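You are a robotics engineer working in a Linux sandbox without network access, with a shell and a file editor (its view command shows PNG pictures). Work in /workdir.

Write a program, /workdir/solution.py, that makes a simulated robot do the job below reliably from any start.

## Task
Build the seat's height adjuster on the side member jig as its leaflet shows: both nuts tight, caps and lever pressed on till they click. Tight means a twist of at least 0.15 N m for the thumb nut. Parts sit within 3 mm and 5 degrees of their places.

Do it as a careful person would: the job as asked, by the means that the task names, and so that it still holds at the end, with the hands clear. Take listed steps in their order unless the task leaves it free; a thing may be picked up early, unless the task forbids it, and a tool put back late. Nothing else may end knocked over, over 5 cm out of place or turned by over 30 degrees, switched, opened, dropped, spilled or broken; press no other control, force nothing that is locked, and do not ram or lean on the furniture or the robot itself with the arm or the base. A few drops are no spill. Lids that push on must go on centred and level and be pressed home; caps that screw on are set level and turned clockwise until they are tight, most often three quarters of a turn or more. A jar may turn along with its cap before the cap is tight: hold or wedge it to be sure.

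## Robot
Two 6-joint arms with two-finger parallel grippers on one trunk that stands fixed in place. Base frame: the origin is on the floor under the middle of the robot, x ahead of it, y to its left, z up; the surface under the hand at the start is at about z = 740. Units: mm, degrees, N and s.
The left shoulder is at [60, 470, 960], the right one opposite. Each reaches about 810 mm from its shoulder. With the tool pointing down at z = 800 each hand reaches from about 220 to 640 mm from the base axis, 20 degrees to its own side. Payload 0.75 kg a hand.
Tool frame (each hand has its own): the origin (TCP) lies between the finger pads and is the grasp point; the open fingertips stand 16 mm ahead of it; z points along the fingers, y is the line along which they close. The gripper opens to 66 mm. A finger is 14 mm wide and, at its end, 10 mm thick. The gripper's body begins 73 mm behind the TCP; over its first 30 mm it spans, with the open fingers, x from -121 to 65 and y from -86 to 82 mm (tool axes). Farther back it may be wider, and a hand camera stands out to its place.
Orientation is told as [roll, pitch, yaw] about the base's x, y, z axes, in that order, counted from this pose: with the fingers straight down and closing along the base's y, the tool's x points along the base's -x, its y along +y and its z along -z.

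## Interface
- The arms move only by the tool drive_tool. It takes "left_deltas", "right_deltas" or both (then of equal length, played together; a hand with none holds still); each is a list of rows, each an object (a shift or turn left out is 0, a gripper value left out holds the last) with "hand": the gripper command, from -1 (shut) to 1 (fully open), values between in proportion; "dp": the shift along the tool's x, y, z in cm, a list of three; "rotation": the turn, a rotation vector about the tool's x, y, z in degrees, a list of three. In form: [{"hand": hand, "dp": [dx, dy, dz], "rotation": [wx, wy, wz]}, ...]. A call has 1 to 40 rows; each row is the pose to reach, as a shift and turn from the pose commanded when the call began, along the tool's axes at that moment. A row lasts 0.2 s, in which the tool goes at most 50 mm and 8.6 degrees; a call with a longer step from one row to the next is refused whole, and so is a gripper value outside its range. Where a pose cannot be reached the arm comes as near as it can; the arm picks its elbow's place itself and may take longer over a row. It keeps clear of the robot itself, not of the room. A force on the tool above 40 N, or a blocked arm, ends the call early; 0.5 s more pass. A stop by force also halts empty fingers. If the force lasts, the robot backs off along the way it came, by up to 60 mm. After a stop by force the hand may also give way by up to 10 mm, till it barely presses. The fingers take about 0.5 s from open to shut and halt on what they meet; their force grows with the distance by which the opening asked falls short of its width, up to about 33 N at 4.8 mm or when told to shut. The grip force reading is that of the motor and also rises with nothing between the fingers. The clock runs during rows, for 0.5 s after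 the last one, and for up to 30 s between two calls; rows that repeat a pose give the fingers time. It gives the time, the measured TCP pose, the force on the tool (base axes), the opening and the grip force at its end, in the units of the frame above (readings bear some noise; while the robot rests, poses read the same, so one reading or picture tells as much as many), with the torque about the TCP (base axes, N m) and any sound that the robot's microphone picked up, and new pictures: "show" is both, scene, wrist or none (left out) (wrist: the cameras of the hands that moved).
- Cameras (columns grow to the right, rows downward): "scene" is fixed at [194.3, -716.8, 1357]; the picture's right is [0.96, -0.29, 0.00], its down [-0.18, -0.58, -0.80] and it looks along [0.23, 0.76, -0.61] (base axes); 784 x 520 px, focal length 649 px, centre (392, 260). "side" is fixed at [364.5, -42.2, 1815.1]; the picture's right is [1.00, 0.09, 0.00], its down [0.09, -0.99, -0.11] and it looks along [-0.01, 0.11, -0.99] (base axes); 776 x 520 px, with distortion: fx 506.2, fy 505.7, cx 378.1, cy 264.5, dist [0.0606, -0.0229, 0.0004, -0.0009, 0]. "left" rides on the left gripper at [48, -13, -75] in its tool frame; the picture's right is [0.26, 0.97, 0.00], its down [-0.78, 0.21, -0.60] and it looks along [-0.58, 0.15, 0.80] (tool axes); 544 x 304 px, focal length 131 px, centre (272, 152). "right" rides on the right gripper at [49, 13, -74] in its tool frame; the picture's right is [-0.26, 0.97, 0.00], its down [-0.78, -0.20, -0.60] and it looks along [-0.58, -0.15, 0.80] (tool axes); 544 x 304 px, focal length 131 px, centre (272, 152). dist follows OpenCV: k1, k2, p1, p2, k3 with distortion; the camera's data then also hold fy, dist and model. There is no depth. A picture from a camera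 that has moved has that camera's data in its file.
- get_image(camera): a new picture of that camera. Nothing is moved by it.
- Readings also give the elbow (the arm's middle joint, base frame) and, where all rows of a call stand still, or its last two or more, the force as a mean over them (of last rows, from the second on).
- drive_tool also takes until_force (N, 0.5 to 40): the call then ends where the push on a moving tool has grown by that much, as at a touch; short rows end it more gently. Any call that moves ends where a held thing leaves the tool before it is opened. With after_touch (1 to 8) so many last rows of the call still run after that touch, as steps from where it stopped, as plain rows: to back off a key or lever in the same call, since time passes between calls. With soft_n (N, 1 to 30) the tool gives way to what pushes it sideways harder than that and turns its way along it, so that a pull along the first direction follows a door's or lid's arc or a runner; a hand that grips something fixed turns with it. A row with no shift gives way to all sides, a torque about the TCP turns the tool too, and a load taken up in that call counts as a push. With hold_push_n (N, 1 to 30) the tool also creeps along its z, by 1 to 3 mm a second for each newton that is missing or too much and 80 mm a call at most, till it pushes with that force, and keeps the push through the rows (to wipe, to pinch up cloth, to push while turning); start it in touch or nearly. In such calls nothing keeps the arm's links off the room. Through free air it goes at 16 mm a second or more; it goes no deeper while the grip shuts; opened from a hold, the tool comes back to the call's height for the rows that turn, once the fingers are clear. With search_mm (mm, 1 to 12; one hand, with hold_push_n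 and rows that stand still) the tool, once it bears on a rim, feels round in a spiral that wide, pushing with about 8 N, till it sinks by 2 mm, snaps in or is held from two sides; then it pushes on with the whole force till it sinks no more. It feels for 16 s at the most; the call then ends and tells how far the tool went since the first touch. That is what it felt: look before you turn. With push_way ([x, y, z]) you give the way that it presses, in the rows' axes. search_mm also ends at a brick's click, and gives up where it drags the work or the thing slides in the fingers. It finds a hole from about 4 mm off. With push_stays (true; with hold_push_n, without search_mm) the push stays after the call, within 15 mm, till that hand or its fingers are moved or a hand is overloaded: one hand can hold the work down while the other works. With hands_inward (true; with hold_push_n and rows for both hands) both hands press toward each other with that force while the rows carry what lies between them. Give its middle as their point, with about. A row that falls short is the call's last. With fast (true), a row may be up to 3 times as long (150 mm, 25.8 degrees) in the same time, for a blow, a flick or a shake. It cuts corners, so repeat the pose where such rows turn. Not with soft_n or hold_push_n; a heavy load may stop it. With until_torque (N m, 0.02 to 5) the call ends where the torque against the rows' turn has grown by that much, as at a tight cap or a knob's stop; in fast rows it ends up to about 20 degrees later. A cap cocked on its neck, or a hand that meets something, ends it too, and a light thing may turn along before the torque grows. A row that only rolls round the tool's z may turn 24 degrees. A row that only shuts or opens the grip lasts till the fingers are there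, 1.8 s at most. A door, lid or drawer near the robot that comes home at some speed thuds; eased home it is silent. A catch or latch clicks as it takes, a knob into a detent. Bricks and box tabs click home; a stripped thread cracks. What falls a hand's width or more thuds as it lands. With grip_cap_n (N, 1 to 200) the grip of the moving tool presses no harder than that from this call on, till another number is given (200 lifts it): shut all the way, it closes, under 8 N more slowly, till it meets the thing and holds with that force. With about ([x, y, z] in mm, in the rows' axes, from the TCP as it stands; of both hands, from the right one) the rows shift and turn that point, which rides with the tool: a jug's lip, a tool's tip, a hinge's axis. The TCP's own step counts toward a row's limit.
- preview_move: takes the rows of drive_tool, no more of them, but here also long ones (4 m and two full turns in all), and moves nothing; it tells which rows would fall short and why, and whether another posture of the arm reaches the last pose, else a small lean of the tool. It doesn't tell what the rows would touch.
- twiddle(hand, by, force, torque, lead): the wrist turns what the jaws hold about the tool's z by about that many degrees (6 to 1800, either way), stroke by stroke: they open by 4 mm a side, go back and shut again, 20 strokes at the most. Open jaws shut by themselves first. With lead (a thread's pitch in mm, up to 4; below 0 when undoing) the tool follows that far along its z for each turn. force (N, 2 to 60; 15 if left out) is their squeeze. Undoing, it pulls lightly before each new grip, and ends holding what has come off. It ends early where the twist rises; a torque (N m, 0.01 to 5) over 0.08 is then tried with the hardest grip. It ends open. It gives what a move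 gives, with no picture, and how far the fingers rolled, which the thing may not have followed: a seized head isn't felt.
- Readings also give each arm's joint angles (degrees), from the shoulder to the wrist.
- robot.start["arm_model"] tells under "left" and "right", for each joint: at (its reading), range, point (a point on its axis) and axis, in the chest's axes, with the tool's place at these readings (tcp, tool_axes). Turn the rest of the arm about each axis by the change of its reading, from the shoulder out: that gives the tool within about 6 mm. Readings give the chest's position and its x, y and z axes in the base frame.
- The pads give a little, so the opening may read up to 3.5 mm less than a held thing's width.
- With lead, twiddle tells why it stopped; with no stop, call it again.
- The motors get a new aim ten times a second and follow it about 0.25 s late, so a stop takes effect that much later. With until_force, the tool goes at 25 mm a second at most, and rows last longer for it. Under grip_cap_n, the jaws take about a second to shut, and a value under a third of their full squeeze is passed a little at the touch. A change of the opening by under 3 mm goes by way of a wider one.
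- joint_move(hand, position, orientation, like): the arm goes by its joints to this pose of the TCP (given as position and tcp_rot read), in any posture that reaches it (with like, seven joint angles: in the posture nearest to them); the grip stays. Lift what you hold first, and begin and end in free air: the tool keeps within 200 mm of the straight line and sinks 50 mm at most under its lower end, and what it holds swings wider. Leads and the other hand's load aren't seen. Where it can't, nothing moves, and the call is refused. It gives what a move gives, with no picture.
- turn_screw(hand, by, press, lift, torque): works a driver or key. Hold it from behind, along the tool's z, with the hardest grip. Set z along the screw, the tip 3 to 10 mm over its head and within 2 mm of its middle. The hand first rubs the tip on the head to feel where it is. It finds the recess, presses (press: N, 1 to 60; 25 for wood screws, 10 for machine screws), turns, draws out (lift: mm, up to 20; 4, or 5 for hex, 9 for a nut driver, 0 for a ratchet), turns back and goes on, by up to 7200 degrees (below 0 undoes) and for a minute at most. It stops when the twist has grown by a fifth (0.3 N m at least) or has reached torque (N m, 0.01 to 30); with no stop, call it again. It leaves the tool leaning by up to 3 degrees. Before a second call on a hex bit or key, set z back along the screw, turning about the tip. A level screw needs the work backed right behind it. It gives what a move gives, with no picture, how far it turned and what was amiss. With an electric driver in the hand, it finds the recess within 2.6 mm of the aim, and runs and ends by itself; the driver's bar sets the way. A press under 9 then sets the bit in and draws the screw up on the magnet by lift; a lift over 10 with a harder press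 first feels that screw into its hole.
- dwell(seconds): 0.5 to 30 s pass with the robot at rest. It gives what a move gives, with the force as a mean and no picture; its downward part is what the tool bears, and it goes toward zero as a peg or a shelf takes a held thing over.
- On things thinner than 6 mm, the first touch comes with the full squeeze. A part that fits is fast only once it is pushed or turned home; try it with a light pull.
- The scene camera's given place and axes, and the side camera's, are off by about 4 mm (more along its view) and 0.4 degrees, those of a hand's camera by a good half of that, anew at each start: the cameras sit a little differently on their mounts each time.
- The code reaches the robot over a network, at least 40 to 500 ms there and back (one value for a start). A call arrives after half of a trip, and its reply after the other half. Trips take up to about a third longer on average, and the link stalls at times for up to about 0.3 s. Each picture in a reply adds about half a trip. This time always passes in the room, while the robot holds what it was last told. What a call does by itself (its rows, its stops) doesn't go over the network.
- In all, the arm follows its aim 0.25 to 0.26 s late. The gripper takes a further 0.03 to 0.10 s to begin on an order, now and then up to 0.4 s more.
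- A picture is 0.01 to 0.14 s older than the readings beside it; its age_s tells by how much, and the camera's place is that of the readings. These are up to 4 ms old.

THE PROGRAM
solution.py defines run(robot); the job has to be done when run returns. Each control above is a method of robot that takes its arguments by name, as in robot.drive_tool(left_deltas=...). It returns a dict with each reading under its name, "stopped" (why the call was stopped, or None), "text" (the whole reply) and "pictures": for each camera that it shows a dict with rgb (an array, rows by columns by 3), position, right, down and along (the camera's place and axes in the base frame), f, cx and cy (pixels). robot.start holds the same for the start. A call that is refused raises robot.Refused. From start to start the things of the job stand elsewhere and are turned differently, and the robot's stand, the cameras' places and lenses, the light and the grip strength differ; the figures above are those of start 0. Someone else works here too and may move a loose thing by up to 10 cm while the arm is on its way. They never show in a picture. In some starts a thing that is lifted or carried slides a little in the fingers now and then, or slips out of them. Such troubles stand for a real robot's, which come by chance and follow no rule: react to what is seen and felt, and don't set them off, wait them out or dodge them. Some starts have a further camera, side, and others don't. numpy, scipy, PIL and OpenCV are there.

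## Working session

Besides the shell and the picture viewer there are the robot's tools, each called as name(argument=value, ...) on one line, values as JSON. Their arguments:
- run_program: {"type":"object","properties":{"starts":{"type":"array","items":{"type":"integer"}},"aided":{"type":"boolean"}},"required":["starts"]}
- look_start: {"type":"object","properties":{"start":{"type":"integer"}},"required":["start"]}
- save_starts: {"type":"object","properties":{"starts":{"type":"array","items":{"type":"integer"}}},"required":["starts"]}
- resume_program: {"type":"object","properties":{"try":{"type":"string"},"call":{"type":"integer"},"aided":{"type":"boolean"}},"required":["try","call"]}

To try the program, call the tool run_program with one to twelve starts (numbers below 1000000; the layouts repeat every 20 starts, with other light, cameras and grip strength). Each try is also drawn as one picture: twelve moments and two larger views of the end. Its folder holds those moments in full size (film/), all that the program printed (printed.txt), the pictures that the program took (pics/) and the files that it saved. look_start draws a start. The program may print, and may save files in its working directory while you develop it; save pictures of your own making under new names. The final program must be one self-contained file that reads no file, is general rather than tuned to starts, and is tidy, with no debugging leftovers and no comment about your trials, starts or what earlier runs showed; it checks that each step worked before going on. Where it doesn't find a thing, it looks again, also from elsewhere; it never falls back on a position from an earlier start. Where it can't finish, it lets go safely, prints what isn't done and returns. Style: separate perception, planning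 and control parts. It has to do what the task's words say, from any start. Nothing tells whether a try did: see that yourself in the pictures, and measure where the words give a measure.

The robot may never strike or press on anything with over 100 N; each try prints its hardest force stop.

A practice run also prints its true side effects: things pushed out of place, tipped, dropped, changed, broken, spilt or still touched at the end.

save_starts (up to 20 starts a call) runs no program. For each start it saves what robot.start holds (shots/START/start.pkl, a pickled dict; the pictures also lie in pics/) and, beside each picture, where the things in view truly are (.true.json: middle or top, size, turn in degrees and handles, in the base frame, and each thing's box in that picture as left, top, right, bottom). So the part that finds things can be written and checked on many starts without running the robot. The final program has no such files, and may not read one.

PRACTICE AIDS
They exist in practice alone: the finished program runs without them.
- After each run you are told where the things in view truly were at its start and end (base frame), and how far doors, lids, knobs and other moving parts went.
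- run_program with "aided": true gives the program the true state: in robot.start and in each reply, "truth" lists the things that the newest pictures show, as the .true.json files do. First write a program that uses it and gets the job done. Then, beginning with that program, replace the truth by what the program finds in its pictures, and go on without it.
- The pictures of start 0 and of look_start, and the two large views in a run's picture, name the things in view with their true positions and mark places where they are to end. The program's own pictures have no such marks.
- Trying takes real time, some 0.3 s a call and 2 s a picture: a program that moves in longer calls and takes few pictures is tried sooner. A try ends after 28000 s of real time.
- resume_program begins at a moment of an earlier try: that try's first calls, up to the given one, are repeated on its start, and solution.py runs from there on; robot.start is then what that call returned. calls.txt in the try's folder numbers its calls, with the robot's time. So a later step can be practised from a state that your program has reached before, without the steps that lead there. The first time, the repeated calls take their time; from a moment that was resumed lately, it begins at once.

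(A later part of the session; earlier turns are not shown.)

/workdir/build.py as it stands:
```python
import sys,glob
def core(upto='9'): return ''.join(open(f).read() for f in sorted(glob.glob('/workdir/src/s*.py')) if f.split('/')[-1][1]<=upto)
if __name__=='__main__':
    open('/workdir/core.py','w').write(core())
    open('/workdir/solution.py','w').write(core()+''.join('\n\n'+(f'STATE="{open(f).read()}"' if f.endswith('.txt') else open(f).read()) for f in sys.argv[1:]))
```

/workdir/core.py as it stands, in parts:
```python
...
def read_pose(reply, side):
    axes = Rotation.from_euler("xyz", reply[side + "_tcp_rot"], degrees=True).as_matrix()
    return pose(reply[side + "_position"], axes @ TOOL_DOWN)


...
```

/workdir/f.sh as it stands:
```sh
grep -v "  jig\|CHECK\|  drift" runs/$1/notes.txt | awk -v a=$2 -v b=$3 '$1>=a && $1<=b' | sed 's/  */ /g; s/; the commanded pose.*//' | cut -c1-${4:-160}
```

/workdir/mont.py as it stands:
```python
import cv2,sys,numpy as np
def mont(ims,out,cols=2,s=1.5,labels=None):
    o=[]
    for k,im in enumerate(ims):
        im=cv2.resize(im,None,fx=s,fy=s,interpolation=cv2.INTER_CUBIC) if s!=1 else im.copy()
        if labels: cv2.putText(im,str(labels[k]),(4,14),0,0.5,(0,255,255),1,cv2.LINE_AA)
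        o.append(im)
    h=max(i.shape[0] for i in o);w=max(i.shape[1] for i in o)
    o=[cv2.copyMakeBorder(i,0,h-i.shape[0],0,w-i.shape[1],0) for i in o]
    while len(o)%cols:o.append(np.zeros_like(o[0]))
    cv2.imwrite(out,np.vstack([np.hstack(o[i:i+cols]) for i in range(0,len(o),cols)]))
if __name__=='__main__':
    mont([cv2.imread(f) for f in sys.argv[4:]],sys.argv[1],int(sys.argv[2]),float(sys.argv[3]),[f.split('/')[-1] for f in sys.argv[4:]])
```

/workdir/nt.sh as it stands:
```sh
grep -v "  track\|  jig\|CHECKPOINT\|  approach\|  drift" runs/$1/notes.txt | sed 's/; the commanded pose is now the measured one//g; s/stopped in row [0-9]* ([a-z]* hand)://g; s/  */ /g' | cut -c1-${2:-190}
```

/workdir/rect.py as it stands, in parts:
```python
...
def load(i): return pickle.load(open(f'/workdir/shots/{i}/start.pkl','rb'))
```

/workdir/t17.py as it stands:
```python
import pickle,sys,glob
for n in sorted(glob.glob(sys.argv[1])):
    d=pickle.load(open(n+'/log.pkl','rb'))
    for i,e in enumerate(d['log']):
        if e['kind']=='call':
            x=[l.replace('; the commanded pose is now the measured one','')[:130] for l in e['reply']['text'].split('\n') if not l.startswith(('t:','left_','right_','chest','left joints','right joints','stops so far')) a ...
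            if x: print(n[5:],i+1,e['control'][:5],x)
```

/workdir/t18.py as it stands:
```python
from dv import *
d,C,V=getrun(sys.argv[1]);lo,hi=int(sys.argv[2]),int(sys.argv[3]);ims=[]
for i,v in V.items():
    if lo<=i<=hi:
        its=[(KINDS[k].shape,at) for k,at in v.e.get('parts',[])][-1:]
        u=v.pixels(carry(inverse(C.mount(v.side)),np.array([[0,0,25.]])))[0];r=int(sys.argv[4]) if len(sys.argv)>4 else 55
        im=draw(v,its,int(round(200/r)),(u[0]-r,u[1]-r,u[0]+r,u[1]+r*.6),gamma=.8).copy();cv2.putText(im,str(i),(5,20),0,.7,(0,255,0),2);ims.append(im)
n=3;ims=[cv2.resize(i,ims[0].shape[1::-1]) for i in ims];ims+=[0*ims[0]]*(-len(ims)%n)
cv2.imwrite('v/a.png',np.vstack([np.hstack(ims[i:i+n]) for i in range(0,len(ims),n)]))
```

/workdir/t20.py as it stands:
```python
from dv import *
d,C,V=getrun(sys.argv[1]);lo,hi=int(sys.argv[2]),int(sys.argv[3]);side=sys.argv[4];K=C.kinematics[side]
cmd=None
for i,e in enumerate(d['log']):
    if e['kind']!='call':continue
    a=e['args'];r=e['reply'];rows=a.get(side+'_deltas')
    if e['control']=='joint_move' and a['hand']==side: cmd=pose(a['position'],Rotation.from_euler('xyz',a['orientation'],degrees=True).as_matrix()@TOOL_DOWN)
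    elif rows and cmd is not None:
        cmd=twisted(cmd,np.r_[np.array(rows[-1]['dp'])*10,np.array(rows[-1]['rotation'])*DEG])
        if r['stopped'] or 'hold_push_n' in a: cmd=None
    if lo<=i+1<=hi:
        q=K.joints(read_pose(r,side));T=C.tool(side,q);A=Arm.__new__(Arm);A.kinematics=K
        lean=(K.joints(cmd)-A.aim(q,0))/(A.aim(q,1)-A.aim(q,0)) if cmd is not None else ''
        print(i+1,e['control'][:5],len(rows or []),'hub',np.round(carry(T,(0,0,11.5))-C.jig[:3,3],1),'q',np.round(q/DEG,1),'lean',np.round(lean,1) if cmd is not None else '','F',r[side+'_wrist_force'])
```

View /workdir/v/a.png

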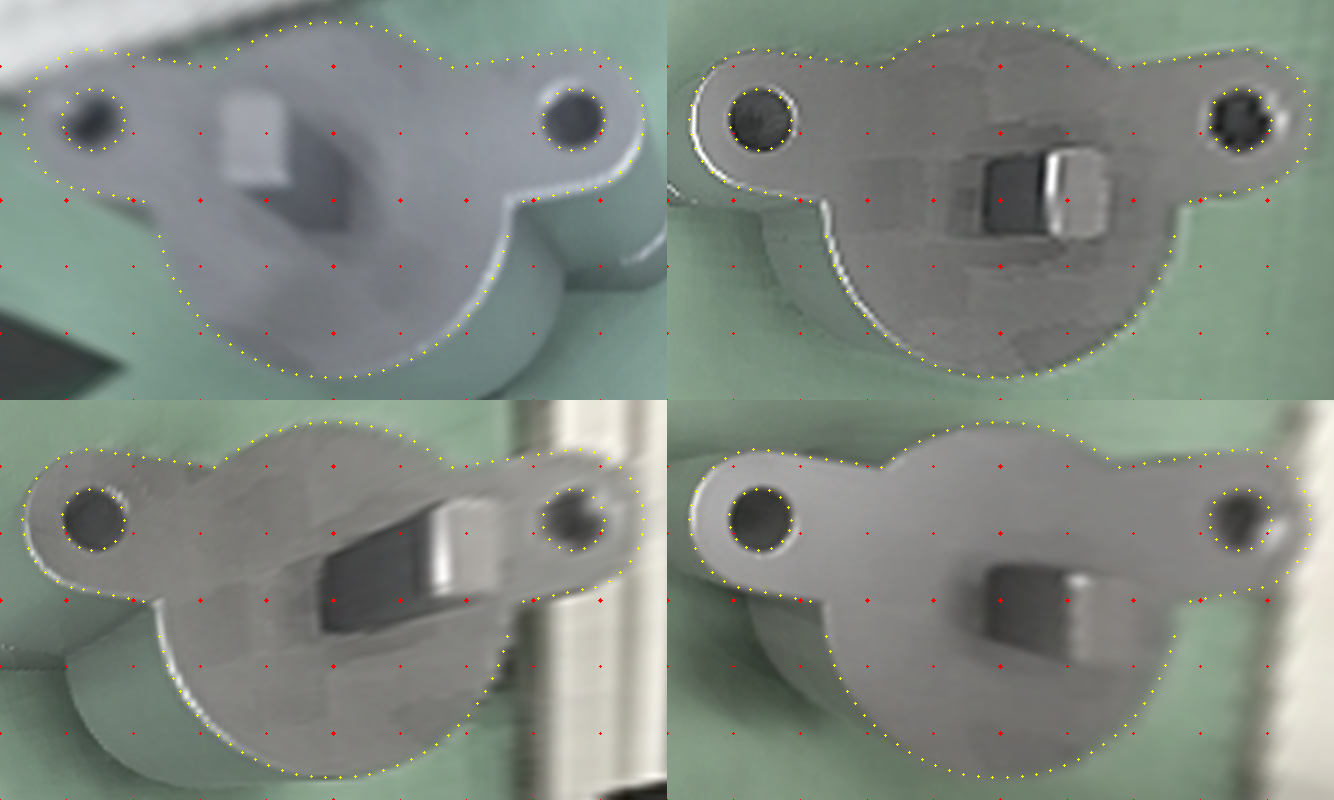

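```bash
cd /workdir && grep TROUBLE runs/025*/notes.txt runs/024*/notes.txt | sed 's/; the commanded pose is now the measured one//g; s/runs.//; s/.notes.txt//' | grep -v "336" | cut -c1-170; grep -h "SEATED" runs/025*/notes.txt runs/024*/notes.txt | python3 -c "
import sys,re,numpy as np,collections
G=collections.defaultdict(list)
for l in sys.stdin:
    m=re.match(r'\d+ SEATED (\w+).* (True|False) (\S+) (\[.*\])',l)
    if float(m[3])>.6: G[m[1],m[2]].append(np.array(re.findall(r'\[([-\d. e+]+)\]',m[4])[0].split(),float))
for k,v in G.items(): print(k,len(v),np.median(v,0),np.round(np.std(v,0),2))"
```

```text
025_start302:49 TROUBLE the pivot bush is not where it was 133.9
025_start314:59 TROUBLE the fingers missed the pivot bush 136.0
025_start314:67 TROUBLE the pivot bush is not where it was 147.2
025_start314:103 TROUBLE the pivot bush is not where it was 207.4
025_start315:121 TROUBLE the left hand did not get to its place 267.7
025_start315:216 TROUBLE the retaining cap is not where it was 444.4
025_start315:304 TROUBLE the ratchet unit is not seen in the hand 615.6
025_start315:319 TROUBLE the ratchet unit is not where it was 653.7
025_start315:374 TROUBLE the ratchet unit is not where it was 783.8
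025_start315:384 TROUBLE the ratchet unit is not where it was 812.1
025_start315:392 TROUBLE the ratchet unit is not where it was 838.9
025_start315:434 TROUBLE the ratchet unit is not where it was 942.0
025_start315:442 TROUBLE the ratchet unit is not where it was 958.6
025_start321:237 TROUBLE the right hand did not get to its place 476.2
025_start321:238 TROUBLE the right arm was stopped: stopped in row 7 (right hand): the force on the tool passed its limit at 40 N (the readings are from after the stop) 4
025_start321:291 TROUBLE a ratchet unit is missing 607.9
025_start321:337 TROUBLE a ratchet unit is missing 725.2
025_start321:384 TROUBLE a ratchet unit is missing 850.1
025_start321:431 TROUBLE a ratchet unit is missing 969.0
025_start321:477 TROUBLE a ratchet unit is missing 1087.2
025_start321:524 TROUBLE a ratchet unit is missing 1205.3
025_start324:113 TROUBLE the right arm was stopped: stopped in row 13 (right hand): the held thing left the tool 224.0
025_start324:167 TROUBLE the toothed link would not go on 321.8
025_start324:167 TROUBLE there is no room to put the toothed link down 321.8
025_start324:312 TROUBLE the retaining cap is not where it was 548.6
025_start326:131 TROUBLE the retaining cap is not where it was 265.0
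025_start326:281 TROUBLE the left arm was stopped: stopped in row 8 (left hand): the held thing left the tool 521.1
025_start326:329 TROUBLE a thumb nut is missing 631.5
025_start326:378 TROUBLE a thumb nut is missing 742.7
025_start326:427 TROUBLE a thumb nut is missing 858.9
025_start326:476 TROUBLE a thumb nut is missing 971.6
025_start326:522 TROUBLE a thumb nut is missing 1079.9
025_start326:569 TROUBLE a thumb nut is missing 1189.2
025_start331:320 TROUBLE a ratchet unit is missing 648.6
025_start331:359 TROUBLE the ratchet unit is not where it was 754.7
025_start331:404 TROUBLE a ratchet unit is missing 869.4
025_start331:444 TROUBLE the ratchet unit is not where it was 975.1
025_start331:489 TROUBLE a ratchet unit is missing 1087.5
025_start331:536 TROUBLE a ratchet unit is missing 1205.2
025_start331:582 TROUBLE a ratchet unit is missing 1322.3
024_start300:206 TROUBLE the right hand did not get to its place 371.3 []
024_start302:470 TROUBLE the height lever did not click 953.6 []
024_start303:45 TROUBLE the pivot bush is not where it was 123.1 []
024_start314:215 TROUBLE the right arm was stopped: stopped in row 7 (right hand): the arm was blocked 398.5 ['stops so far: 1', 'stopped in row 7 (right hand): the arm w
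024_start314:435 TROUBLE the height lever did not click 775.3 ['stops so far: 1']
024_start315:256 TROUBLE the right arm was stopped: stopped in row 9 (right hand): the held thing left the tool 497.8 ['stopped in row 9 (right hand): the held thing left
024_start318:196 TROUBLE the retaining cap did not click 370.1 []
024_start318:237 TROUBLE the retaining cap did not click 425.7 []
024_start318:378 TROUBLE the thumb nut has moved 672.4 []
024_start318:383 TROUBLE the thumb nut has moved 680.2 []
024_start318:429 TROUBLE the right arm was stopped: stopped in row 14 (right hand): the held thing left the tool 767.1 ['stopped in row 14 (right hand): the held thing le
024_start318:538 TROUBLE the right arm was stopped: stopped in row 4 (right hand): the held thing left the tool 921.1 ['stopped in row 4 (right hand): the held thing left
024_start318:556 TROUBLE the hub cap did not click 942.3 []
024_start318:589 TROUBLE the right arm was stopped: stopped in row 4 (right hand): the held thing left the tool 988.1 ['stopped in row 4 (right hand): the held thing left
024_start318:610 TROUBLE the hub cap did not click 1016.0 []Traceback (most recent call last):
  File "<string>", line 6, in <module>
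    if float(m[3])>.6: G[m[1],m[2]].append(np.array(re.findall(r'\[([-\d. e+]+)\]',m[4])[0].split(),float))
             ~^^^
TypeError: 'NoneType' object is not subscriptable
```

```bash
cd /workdir && sh nt.sh 025_start326 | tail -22; python3 t17.py 'runs/025_start326'; cat runs/025_start326/printed.txt
```

```text
223 push 10 [ 0.78 -0.24 3.3 ] [ 0.2 -0.6 19. ] True
227 SEATED cap on the front rail pin False 0.73 [-0.29 0.42 -0.05] 1.54 421.1
227 ratchet unit right cost 6.36 tilt 30.0 False [545.15 -54.53 740.19]
239 route [549. -52. 44.] [512. -27. 58.] [452. 13. 99.] [406. 43. 103.]
241 miss [-3.09 -3.35 42.1 0.06 0.41 -0.79] held [14.22 0.15 32.64]
250 entry [-0.72 -1.06 41.14]
251 in [-1.09 -0.94 34.12] [1.2 0.6 1.8]
252 down [-0.6 -1.5 1.2] [-2.4 -7.1 5.7] False
255 SEATED ratchet unit False 0.74 [-1.33 -0.51 1.65] [-1.34 -0.04 0.74] 1.09 474.1
255 nut on the far stud right cost 6.75 tilt 0.0 True [ 444.82 -192.59 739.89]
265 route [ 445. -194. 27.] [372. -99. 34.] [345. -64. 63.] [334. -50. 66.] [310. -18. 64.] [307. -15. 62.]
272 nut on the far stud left cost 1.24 tilt 6.0 False [306.96 -15.64 766. ]
280 route [307. -15. 53.] [336. 0. 53.] [363. 14. 74.] [383. 24. 86.] [439. 54. 89.]
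281 TROUBLE the left arm was stopped: the held thing left the tool 521.1
329 TROUBLE a thumb nut is missing 631.5
378 TROUBLE a thumb nut is missing 742.7
427 TROUBLE a thumb nut is missing 858.9
476 TROUBLE a thumb nut is missing 971.6
522 TROUBLE a thumb nut is missing 1079.9
569 TROUBLE a thumb nut is missing 1189.2
569 GAVE UP the nut on the far stud was given up
569 wall 1200.29 t 1189.2
025_start326 281 drive ['heard: thud, thud', 'stopped in row 8 (left hand): the held thing left the tool']
cap on the rear pivot: the retaining cap is not where it was
nut on the far stud: the left arm was stopped: stopped in row 8 (left hand): the held thing left the tool; the commanded pose is now the measured one
nut on the far stud: a thumb nut is missing
nut on the far stud: a thumb nut is missing
nut on the far stud: a thumb nut is missing
nut on the far stud: a thumb nut is missing
nut on the far stud: a thumb nut is missing
nut on the far stud: a thumb nut is missing
Not done: nut on the far stud, nut on the near stud, lever, hub cap
```

```bash
cd /workdir && ls runs/025_start326 runs/025_start326/film; python3 t20.py 025_start326 272 283 left; sh f.sh 025_start326 272 283; python3 t18.py 025_start326 272 290 70; grep -n "" runs/025_start326/calls.txt | sed -n 275,284p | cut -c1-200
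```

```text
runs/025_start326:
calls.txt
ck_0.txt
ck_1.txt
ck_2.txt
ck_3.txt
ck_4.txt
ck_5.txt
ck_6.txt
ck_7.txt
ck_8.txt
ck_9.txt
film
film.png
log.pkl
notes.txt
pics
printed.txt
solution.py

runs/025_start326/film:
00_0s.png
01_46s.png
02_70s.png
03_153s.png
04_221s.png
05_283s.png
06_400s.png
07_499s.png
08_694s.png
09_961s.png
10_1068s.png
11_1202s.png
272 drive 0 hub [-19.8 422.1 207. ] q [  2.7   2.1 109.2  -0.3  69.1   2. ] lean [-1.3 -0.2  1.2  0.2 -1.8 -1.1] F [1.2, -0.6, -0.4]
273 drive 0 hub [-19.8 422.1 207.1] q [  2.7   2.1 109.2  -0.3  69.1   2. ] lean [-1.3 -0.2  1.3  0.2 -1.9 -1.1] F [0.3, 0.3, -0.8]
274 drive 21 hub [ -51.6 -103.9   93.7] q [-62.8  59.4  44.6  -0.2  71.6  -3.5] lean [-0.5  0.7 -1.3  0.4  3.5  0.9] F [-8.2, 16.2, -0.9]
276 drive 5 hub [-66.3 -76.   55.7] q [-62.9  55.4  60.1   0.1  60.   -4.2] lean [ 0.6  1.   0.7 -0.4 -0.5  1.8] F [3.1, -3.1, 3.2]
278 drive 6 hub [-66.  -76.4  38.6] q [-62.9  57.1  60.4   0.1  58.   -4.1] lean [ 2.1  1.   1.5 -2.3 -2.7  3.1] F [1.3, -4.0, 2.9]
279 drive 1 hub [-65.8 -76.2  38.1] q [-62.8  57.1  60.4  -0.2  57.9  -3.7] lean [ 1.1  1.   1.3  0.8 -2.1  1.3] F [-0.5, 2.0, 6.3]
281 drive 17 hub [-35.1 -63.3  63.5] q [-59.3  55.1  59.1  -0.1  60.9  -3.6] lean  F [2.0, -2.5, 1.6]
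282 drive 1 hub [-35.5 -63.6  63.3] q [-59.5  55.1  59.    0.1  60.9  -3.8] lean  F [1.9, -3.4, 0.9]
283 drive 6 hub [-36.9 -62.6  93. ] q [-59.5  52.5  57.8  -0.1  65.   -3.6] lean  F [-1.7, 2.2, -5.1]
272 nut on the far stud left cost 1.24 tilt 6.0 False [306.96 -15.64 766. ]
275 track 274 thumb nut True 0.84 0.78 [0.14 1.34 0.14] [-0. 0.01 -0. ] z 26.14 gap 65.5
277 track 276 thumb nut True 0.93 0.8 [ 0.09 0.29 -0.19] [-0.03 -0.02 -0. ] z 25.95 gap 36.8
278 approach 0 [ 0.96 0.69 -1. ] 1.18
280 track 279 thumb nut True 0.91 0.51 [ 0.02 -0.23 0.22] [-0.15 0.73 -0. ] z 26.17 gap 20.5
280 route [307. -15. 53.] [336. 0. 53.] [363. 14. 74.] [383. 24. 86.] [439. 54. 89.]
281 TROUBLE the left arm was stopped: stopped in row 8 (left hand): the held thing left the tool
275:275 495.8 s get_image
276:276 497.1 s dwell
277:277 497.1 s get_image
278:278 498.4 s drive_tool
279:279 499.4 s drive_tool
280:280 500.4 s drive_tool
281:281 501.8 s drive_tool
282:282 507.6 s drive_tool
283:283 512.4 s drive_tool
284:284 512.5 s get_image
```

View /workdir/v/a.png

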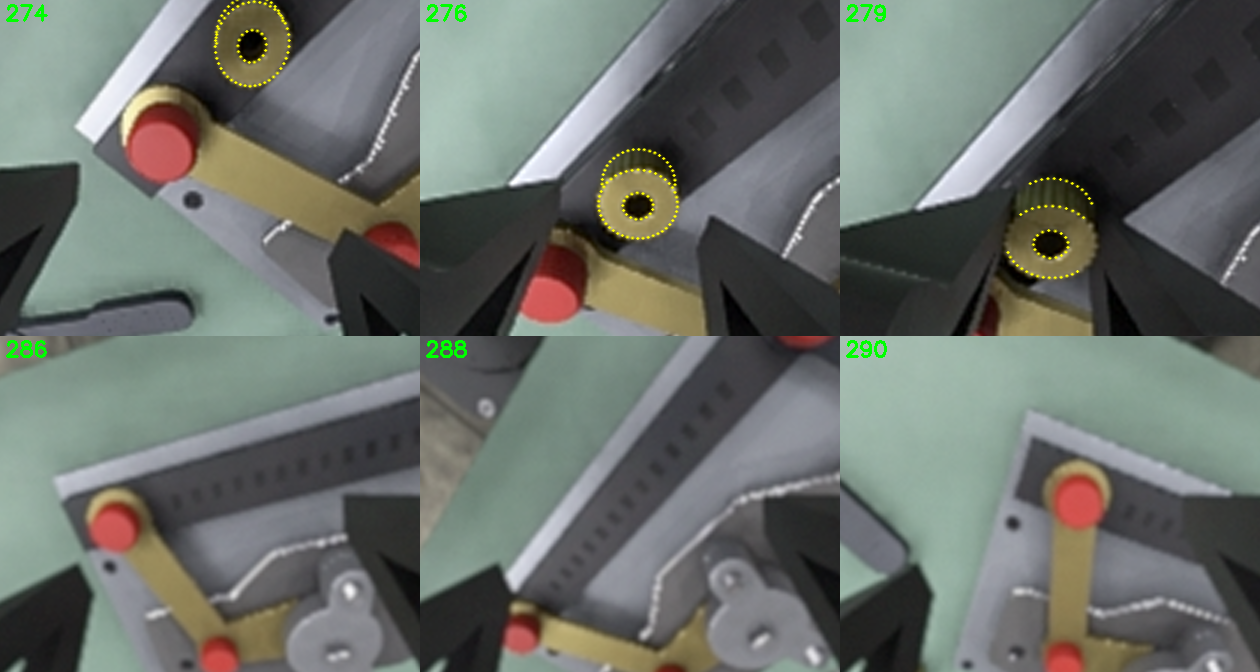

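```bash
cd /workdir && cat > t30.py <<'E'
from dv import *
import glob,os
for n in sorted(glob.glob('runs/0[12]*')):
    if not os.path.exists(n+'/log.pkl'): continue
    try: d=pickle.load(open(n+'/log.pkl','rb'))
    except Exception: continue
    L=d['log'];prev=None
    for i,e in enumerate(L):
        if e['kind']!='call':continue
        r=e['reply']
        if r.get('stopped') and 'left the tool' in r['stopped']:
            side='left' if 'left_deltas' in e['args'] else 'right'
            if r[side+'_finger_gap']<prev[side+'_finger_gap']-3:
                rows=e['args'][side+'_deltas'];k=int(r['stopped'].split('row ')[1].split()[0]);T=read_pose(prev,side)
                P=np.array([T[:3,:3]@np.array(x['dp'])*10 for x in rows])
                print(n[5:],i+1,side,'gap',prev[side+'_finger_gap'],'->',r[side+'_finger_gap'],'row',k,'/',len(rows),'from',T[:3,3].round(),'to',read_pose(r,side)[:3,3].round(),'dt %.1f'%(r['t']-prev['t']),r.get('heard'))
                print('     z',P[:k,2].round(),'xy',np.hypot(*P[:k,:2].T).round())
        prev=r
E
python3 t30.py; sh nt.sh 024_start315 | grep -A4 "left the tool"; sh nt.sh 024_start318 | grep -B2 -A3 "row 14\|^429";  sh nt.sh 025_start324 | sed -n '/^10[0-9] tooth/,/^20[0-9]/p' | head -50
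```

```text
015_start0 28 left gap 20.1 -> 0.2 row 11 / 16 from [253. -36. 765.] to [323.  -4. 865.] dt 3.0 thud, thud
     z [ 43.  56.  75. 109. 128. 124. 124. 124. 105. 105. 105.] xy [  9.  11.  10.   9.   8.  18.  38.  67. 104. 140. 170.]
021_start16 98 left gap 7.4 -> 0.1 row 8 / 16 from [485.   2. 822.] to [473.   5. 820.] dt 2.8 None
     z [0. 0. 0. 0. 0. 0. 0. 0.] xy [0. 0. 0. 0. 0. 0. 0. 0.]
021_start16 103 left gap 7.2 -> 0.1 row 9 / 38 from [483.  12. 818.] to [489.  16. 818.] dt 3.4 None
     z [0. 0. 0. 0. 0. 0. 0. 0. 0.] xy [0. 0. 0. 0. 0. 0. 0. 0. 0.]
021_start16 142 right gap 17.2 -> 0.0 row 3 / 16 from [400.   7. 806.] to [394.  16. 806.] dt 1.6 None
     z [0. 0. 0.] xy [0. 0. 0.]
023_start205 398 left gap 18.6 -> 0.1 row 11 / 13 from [305.  37. 783.] to [374.  74. 845.] dt 3.5 None
     z [34. 44. 57. 78. 90. 87. 87. 70. 70. 70. 57.] xy [ 10.  10.   9.   8.   8.  18.  42.  73.  98. 112. 111.]
024_start315 256 right gap 20.3 -> 0.3 row 9 / 22 from [ 310. -134.  762.] to [ 320. -125.  850.] dt 2.8 None
     z [ 24.  35.  54.  90. 109.  94.  94.  94.  94.] xy [ 5.  6.  6.  5.  4. 10. 20. 33. 50.]
024_start318 429 right gap 21.8 -> 0.1 row 14 / 14 from [411.   5. 828.] to [407.  11. 836.] dt 3.8 None
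     z [0. 0. 0. 0. 0. 0. 0. 0. 0. 0. 0. 0. 0. 0.] xy [0. 0. 0. 0. 0. 0. 0. 0. 0. 0. 0. 0. 0. 0.]
025_start324 113 right gap 36.2 -> 0.0 row 13 / 26 from [ 572. -108.  767.] to [ 532. -178.  832.] dt 3.5 None
     z [34. 41. 41. 43. 47. 52. 54. 58. 67. 77. 85. 89. 89.] xy [ 6.  7.  7.  6. 19. 33. 40. 46. 56. 69. 79. 84. 90.]
025_start326 281 left gap 20.5 -> 0.0 row 8 / 17 from [306.  -9. 788.] to [336.   4. 814.] dt 2.6 thud, thud
     z [38. 49. 49. 48. 44. 37. 54. 64.] xy [10. 10. 10. 12. 26. 34. 43. 56.]
025_start336 362 right gap 19.7 -> 0.0 row 4 / 21 from [487.   4. 816.] to [490.  -2. 837.] dt 1.9 None
     z [31. 45. 45. 40.] xy [3. 3. 3. 3.]
256 TROUBLE the right arm was stopped: the held thing left the tool 497.8 [' the held thing left the tool']
262 ON SEAT 0.49 [0.3 0.18 8.01]
264 nut on the far stud right cost 8.15 tilt 15.0 False
273 miss [-0.75 0.59 18.61] [-0.05 -0.13 0.11] held [ 3.87 0.19 23.33]
276 entry [ 0.01 -0.69 13.7 ]
422 return 12.03 150.0 [-0.33 -0.16] 13.33 F [-3.2 -3.6 0.4] tw -0.05 gap 29.5
427 return 12.03 150.0 [0.59 0.02] 13.63 F [0.7 0.3 1.5] tw -0.02 gap 29.3
429 TROUBLE the right arm was stopped: the held thing left the tool 767.1 [' the held thing left the tool']
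435 ON SEAT 0.97 [ 0.24 -0.36 -0.05]
435 nut on the near stud left cost 3.19 tilt 9.0 False
444 span 554.46 level 5.5 slant 9.2
```

```bash
cd /workdir && cp -r src src_025 && cat ed.py && grep -c "SLID" runs/025*/notes.txt; grep "SLID" runs/025*/notes.txt | cut -c1-150; grep -h "SEATED" runs/025*/notes.txt | python3 -c "
import sys,re,numpy as np,collections
G=collections.defaultdict(list)
for l in sys.stdin:
    m=re.match(r'\d+ SEATED (\w+).* (True|False) (\S+) (\[.*\])',l)
    if float(m[3])>.6: G[m[1],m[2]].append(np.array(re.findall(r'\[([-\d. e+]+)\]',m[4])[0].split(),float))
for k,v in G.items(): print(k,len(v),np.median(v,0),np.round(np.std(v,0),2))"; grep -h -A3 "^[0-9]* in " runs/025_start3{02,14,18,24,27}/notes.txt | grep -B2 "SEATED hub" | cut -c1-100
```

```text
def sub(f,a,b,n=1):
    f='/workdir/src/'+f if f[0]=='s' and f[1].isdigit() else f
    s=open(f).read();assert s.count(a)>=1,(f,a);open(f,'w').write(s.replace(a,b) if n==0 else s.replace(a,b,n))
def cut(f,a,b,new):
    f='/workdir/src/'+f;s=open(f).read();i=s.index(a);j=s.index(b,i+1) if b else len(s);open(f,'w').write(s[:i]+new+s[j:])
runs/025_start302/notes.txt:1
runs/025_start314/notes.txt:0
runs/025_start315/notes.txt:4
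runs/025_start318/notes.txt:1
runs/025_start321/notes.txt:2
runs/025_start324/notes.txt:0
runs/025_start326/notes.txt:0
runs/025_start327/notes.txt:1
runs/025_start331/notes.txt:0
runs/025_start336/notes.txt:5
runs/025_start302/notes.txt:281 SLID? 0.85 0.69 0.8 [ 0.41  0.42 -3.88 -0.43 11.4   0.09]
runs/025_start315/notes.txt:51 SLID? 0.88 0.69 0.82 [-0.72 -0.56  1.39  1.09 -3.86 -0.01]
runs/025_start315/notes.txt:111 SLID? 0.72 0.28 0.78 [  0.44   1.04 -10.47 -11.01   3.73  -0.05]
runs/025_start315/notes.txt:304 SLID? 0.88 0.27 0.47 [ 2.11 -1.26  7.17 -1.65  0.68  1.39]
runs/025_start315/notes.txt:306 SLID? 0.27 0.29 0.5 [-8.16 -0.97  6.56 -3.64 20.01 -1.8 ]
runs/025_start318/notes.txt:80 SLID? 0.96 0.81 0.93 [ 2.03  0.47 -4.09 -0.71 22.64  0.14]
runs/025_start321/notes.txt:66 SLID? 0.96 0.79 0.89 [-1.22 -0.31  1.07 -0.62  3.35  0.05]
runs/025_start321/notes.txt:130 SLID? 0.9 0.57 0.93 [-0.54 -0.01 -7.85  0.36 -1.35 -0.33]
runs/025_start327/notes.txt:75 SLID? 0.77 0.57 0.63 [ 3.44  1.3  -7.12  0.69 -0.74 -0.  ]
runs/025_start336/notes.txt:51 SLID? 0.75 0.46 0.67 [ 1.2  -1.97  2.3   0.39 26.01 -0.21]
runs/025_start336/notes.txt:55 SLID? 0.67 0.44 0.76 [  7.52   2.75  -4.18  -2.13 -14.31  -0.08]
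runs/025_start336/notes.txt:101 SLID? 0.88 0.56 0.88 [ 0.18  4.07 -5.99 -5.9   2.12  1.12]
runs/025_start336/notes.txt:104 SLID? 0.88 0.53 0.82 [-1.48 -4.99  6.13  4.98 -2.77 -0.68]
runs/025_start336/notes.txt:145 SLID? 0.85 0.53 0.84 [ 0.49 -0.12 -4.54 -0.55  1.41 -0.12]
('bush', 'False') 20 [-0.3   -0.09   0.265] [0.33 0.3  0.52]
('toothed', 'True') 32 [-0.39   0.6    0.355] [0.27 0.77 1.96]
('front', 'True') 26 [-0.075  0.075  0.03 ] [0.41 0.59 0.43]
('cap', 'False') 37 [ 0.17 -0.12 -0.05] [0.28 0.43 0.58]
('ratchet', 'False') 7 [-0.51 -0.23  1.59] [0.37 0.25 0.56]
('nut', 'False') 10 [-0.11  -0.395  0.045] [0.19 0.37 0.47]
('lever', 'False') 5 [-0.38 -0.96  1.18] [0.85 0.65 0.94]
('hub', 'False') 5 [ 0.6  -0.7   1.44] [0.32 0.2  0.4 ]
('lever', 'True') 4 [ 0.51 -0.65  1.01] [0.57 0.03 0.33]
('nut', 'True') 12 [ 0.5   -0.48   5.635] [0.15 0.21 0.61]
555 down [ 0.78 -0.42  2.07] [-1.4 -0.9 13.2] True
557    drift 0.96
558 SEATED hub cap False 0.75 [ 0.69 -0.75  1.44] 0.71 1169.8
--
541 down [ 1.08 -1.08  2.38] [ 1.   0.3 12.5] True
543    drift 0.76
544 SEATED hub cap False 0.75 [ 0.6  -0.86  1.93] 1.21 963.9
--
465 down [0.83 0.05 1.87] [3.3 2.3 6.7] True
467    drift 0.79
468 SEATED hub cap False 0.88 [ 0.78 -0.38  2.12] 0.76 850.3
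--
542 down [ 0.02 -0.66  2.31] [ 3.4 -2.5 14. ] True
544    drift 0.57
545 SEATED hub cap False 0.67 [ 0.37 -0.36  1.36] 1.54 1035.0
```

```bash
cd /workdir && sh nt.sh 025_start324 | awk '$1>=100 && $1<=215' ; sh nt.sh 025_start324 | awk '$1>=600'; sh f.sh 025_start315 105 122
```

```text
112 route [ 580. -116. 28.] [ 560. -157. 44.] [ 532. -194. 82.] [ 506. -220. 83.] [ 474. -242. 81.] [ 448. -256. 66.]
113 TROUBLE the right arm was stopped: the held thing left the tool 224.0
118 toothed link right cost 1.76 tilt 0.0 False [ 513.32 -220.03 751.99]
131 route [ 532. -213. 68.] [ 521. -220. 78.] [ 435. -275. 77.] [ 419. -285. 63.]
133 miss [-0.92 0.53 27.02 -1.8 1.31 -0.25] held [22.12 -0.05 15.83]
134 entry [-0.99 -0.73 18.56]
135 miss [ 1.37 0.22 18.85 -7.08 0.93 0.43] held [22.33 0.09 15.65]
140 entry [-1.07 -0.05 10.3 ]
141 in [ 0.48 -0.2 5.65] [-0.1 -0.7 13.9]
143 miss [ 0.76 -1.16 9.36 -1.4 -0.26 -0.56] held [22.45 0.36 14.98]
146 entry [0.57 0.58 8.91]
147 in [1.88 0.54 4.6 ] [ 1.5 -1.1 10.1]
149 down [2.31 0.4 4.23] [-2.6 0.5 29.1] False
151 miss [-0.52 0.12 11.08 0.2 -0.07 0.25] held [22.63 0.45 14.6 ]
153 entry [-0.39 0.33 9.22]
154 in [ 0.62 -1.09 5.04] [-1.3 -0.6 9.9]
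156 down [ 1.01 -1.24 4.5 ] [-2.5 1.6 26.3] False
158 miss [ 0.19 1.16 10.5 -0.67 0.28 0.2 ] held [22.99 0.57 14.24]
162 entry [0.51 0.48 9.5 ]
163 in [0.26 0.16 5.37] [-0.2 1. 14.2]
164 SEARCH [ 0.32 -0.06 5.53] [ 0.5 11.7 9.9] ['the right tool went since the first touch: [0.3, -0.1, -0.1]']
167 TROUBLE the toothed link would not go on 321.8
167 TROUBLE there is no room to put the toothed link down 321.8
171 SEATED toothed link True 0.92 [-0.13 -0.36 0.4 ] [-0.15 -0.3 0.64] 2.0 327.5
173 SEATED toothed link True 0.86 [-0.45 -0.1 0.32] [-0.48 0. 0.42] 0.12 329.9
173 front link left cost 18.87 tilt 44.0 True [572.87 16.45 751.64]
184 route [573. 25. 30.] [514. -43. 36.] [506. -52. 44.] [483. -79. 64.] [ 457. -109. 84.] [ 431. -139. 84.]
190 front link right cost 0.23 tilt 0.0 False [ 431.86 -147.47 766. ]
210 route [ 431. -147. 80.] [ 418. -125. 80.] [402. -92. 64.]
212 miss [ 0.57 -0.71 25.99 -0.68 -0.27 0.38] held [ 0.88 0.16 18.54]
214 entry [-0.72 -0.11 18.51]
215 miss [-0.54 0.41 18.45 -0.48 0.46 0.02] held [ 0.82 0.14 18.48]
601 route [ 474. -497. 26.] [ 463. -371. 40.] [ 461. -337. 64.] [ 457. -290. 86.] [ 449. -160. 86.]
603 miss [-1.23 0.7 21.16 -0.03 0.21 0.18] held [-49.06 -0.05 19.24]
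608 entry [ 0.41 0.31 12.81]
609 in [1.13 0.42 9.92] [-0.2 -0.2 7.6]
612 miss [ 1.28 -1.56 17.26 -0.47 1.04 -0.62] held [-49.77 -0.32 18.44]
618 entry [-0.92 0.65 13.09]
619 in [-0.98 1.1 10.09] [1.9 1.3 6.2]
620 SEARCH [-0.87 -2.33 -2.57] [3.4 3.9 4.9] ['the right tool went since the first touch: [-0.8, -4.3, -10.5]', ' it sank and bears again, or is held from two sides']
620 down [-0.87 -2.33 -2.57] [3.4 3.9 4.9] False
621 push 10 [ 1.45 49.06 0.93] [-2.3 -2.1 17.3] False
622 push 15 [ 1.54 49.09 0.93] [-3.9 -2.5 17.9] False
626 SEATED lever False 0.61 [-1.61 -1.88 -0.47] 1.48 1066.2
632 SEATED lever True 0.84 [ 0.25 -0.65 1.13] 2.53 1078.2
634 SEATED lever True 0.87 [-0.62 -0.68 1.6 ] 1.75 1080.3
634 hub cap right cost 0.65 tilt 0.0 False [ 419.27 -394.57 739.79]
641 route [ 419. -395. 30.] [ 427. -343. 48.] [ 432. -313. 69.] [ 440. -262. 84.] [ 441. -253. 90.] [ 448. -211. 94.]
643 miss [-1.55 -0.54 12.91 -1.03 0.87 0.01] held [ 0.86 -0.12 22.92]
644 entry [ 0.29 -0.53 6.01]
645 in [ 0.67 -0.28 2.73] [-4.4 -2.2 10.4]
647 miss [ 1.16 -0.61 9.09 -0.38 -0.17 -0. ] held [ 0.97 -0.26 22.84]
651 entry [-0.63 -0.34 7.6 ]
652 in [ 0.7 -0.49 2.6 ] [-0.2 -0.8 9.3]
653 SEARCH [ 0.39 -1.04 1.81] [-4.9 -4. -1.1] ['the right tool went since the first touch: [-0.2, -0.5, -0.9]', 'heard: snap', ' it sank and bears again, or is held from two sides']
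653 down [ 0.39 -1.04 1.81] [-4.9 -4. -1.1] True
657 SEATED hub cap False 0.62 [-0.12 -0.7 1.03] 0.84 1110.4
657 wall 1070.81 t 1110.4
105 track 104 toothed link True 0.72 0.18 [-0.15 0.03 -0.1 ] [-0.38 0.22 0.24] z 47.86 gap 35.2
105 miss [ 1.15 -2.38 20.02 -0.86 0.37 -0.22] held [-27.05 -48.11 35.81]
106 approach 0 [ 1.21 -2.27 3.02] 2.88
107 approach 1 [ 0.97 -0.96 4.97] 1.59
108 approach 2 [-0.7 -0.79 2.62] 1.17
109 approach 3 [ 0.88 -2.29 5.2 ] 2.74
110 approach 4 [ 1.23 0.18 -1.89] 1.24
110 entry [-1.23 -0.18 22.09]
111 track 110 toothed link False 0.28 0.18 [ 0.13 -0.07 -0.06] [-0.59 -0.09 0.72] z 49.86 gap 35.5
111 SLID? 0.72 0.28 0.78 [ 0.44 1.04 -10.47 -11.01 3.73 -0.05]
111 miss [ 2.34 0.76 10.99 -11.47 3.8 -0.18] held [-22.73 -48.23 45.41]
112 approach 0 [2.21 1.59 1.08] 2.93
113 approach 1 [2.33 1.69 2.19] 2.97
114 approach 2 [ 2.39 1.97 -0.88] 3.32
115 approach 3 [ 2.65 1.89 -1.28] 3.45
116 approach 4 [ 2.16 1.95 -1.73] 3.3
117 approach 5 [2.48 1.71 1.05] 3.19
118 approach 6 [2.74 1.54 0.63] 3.32
119 approach 7 [2.71 1.31 0.64] 3.17
120 approach 8 [2.72 1.31 0.5 ] 3.16
121 approach 9 [ 2.31 1.03 -0.66] 2.81
121 TROUBLE the left hand did not get to its place 267.7
```

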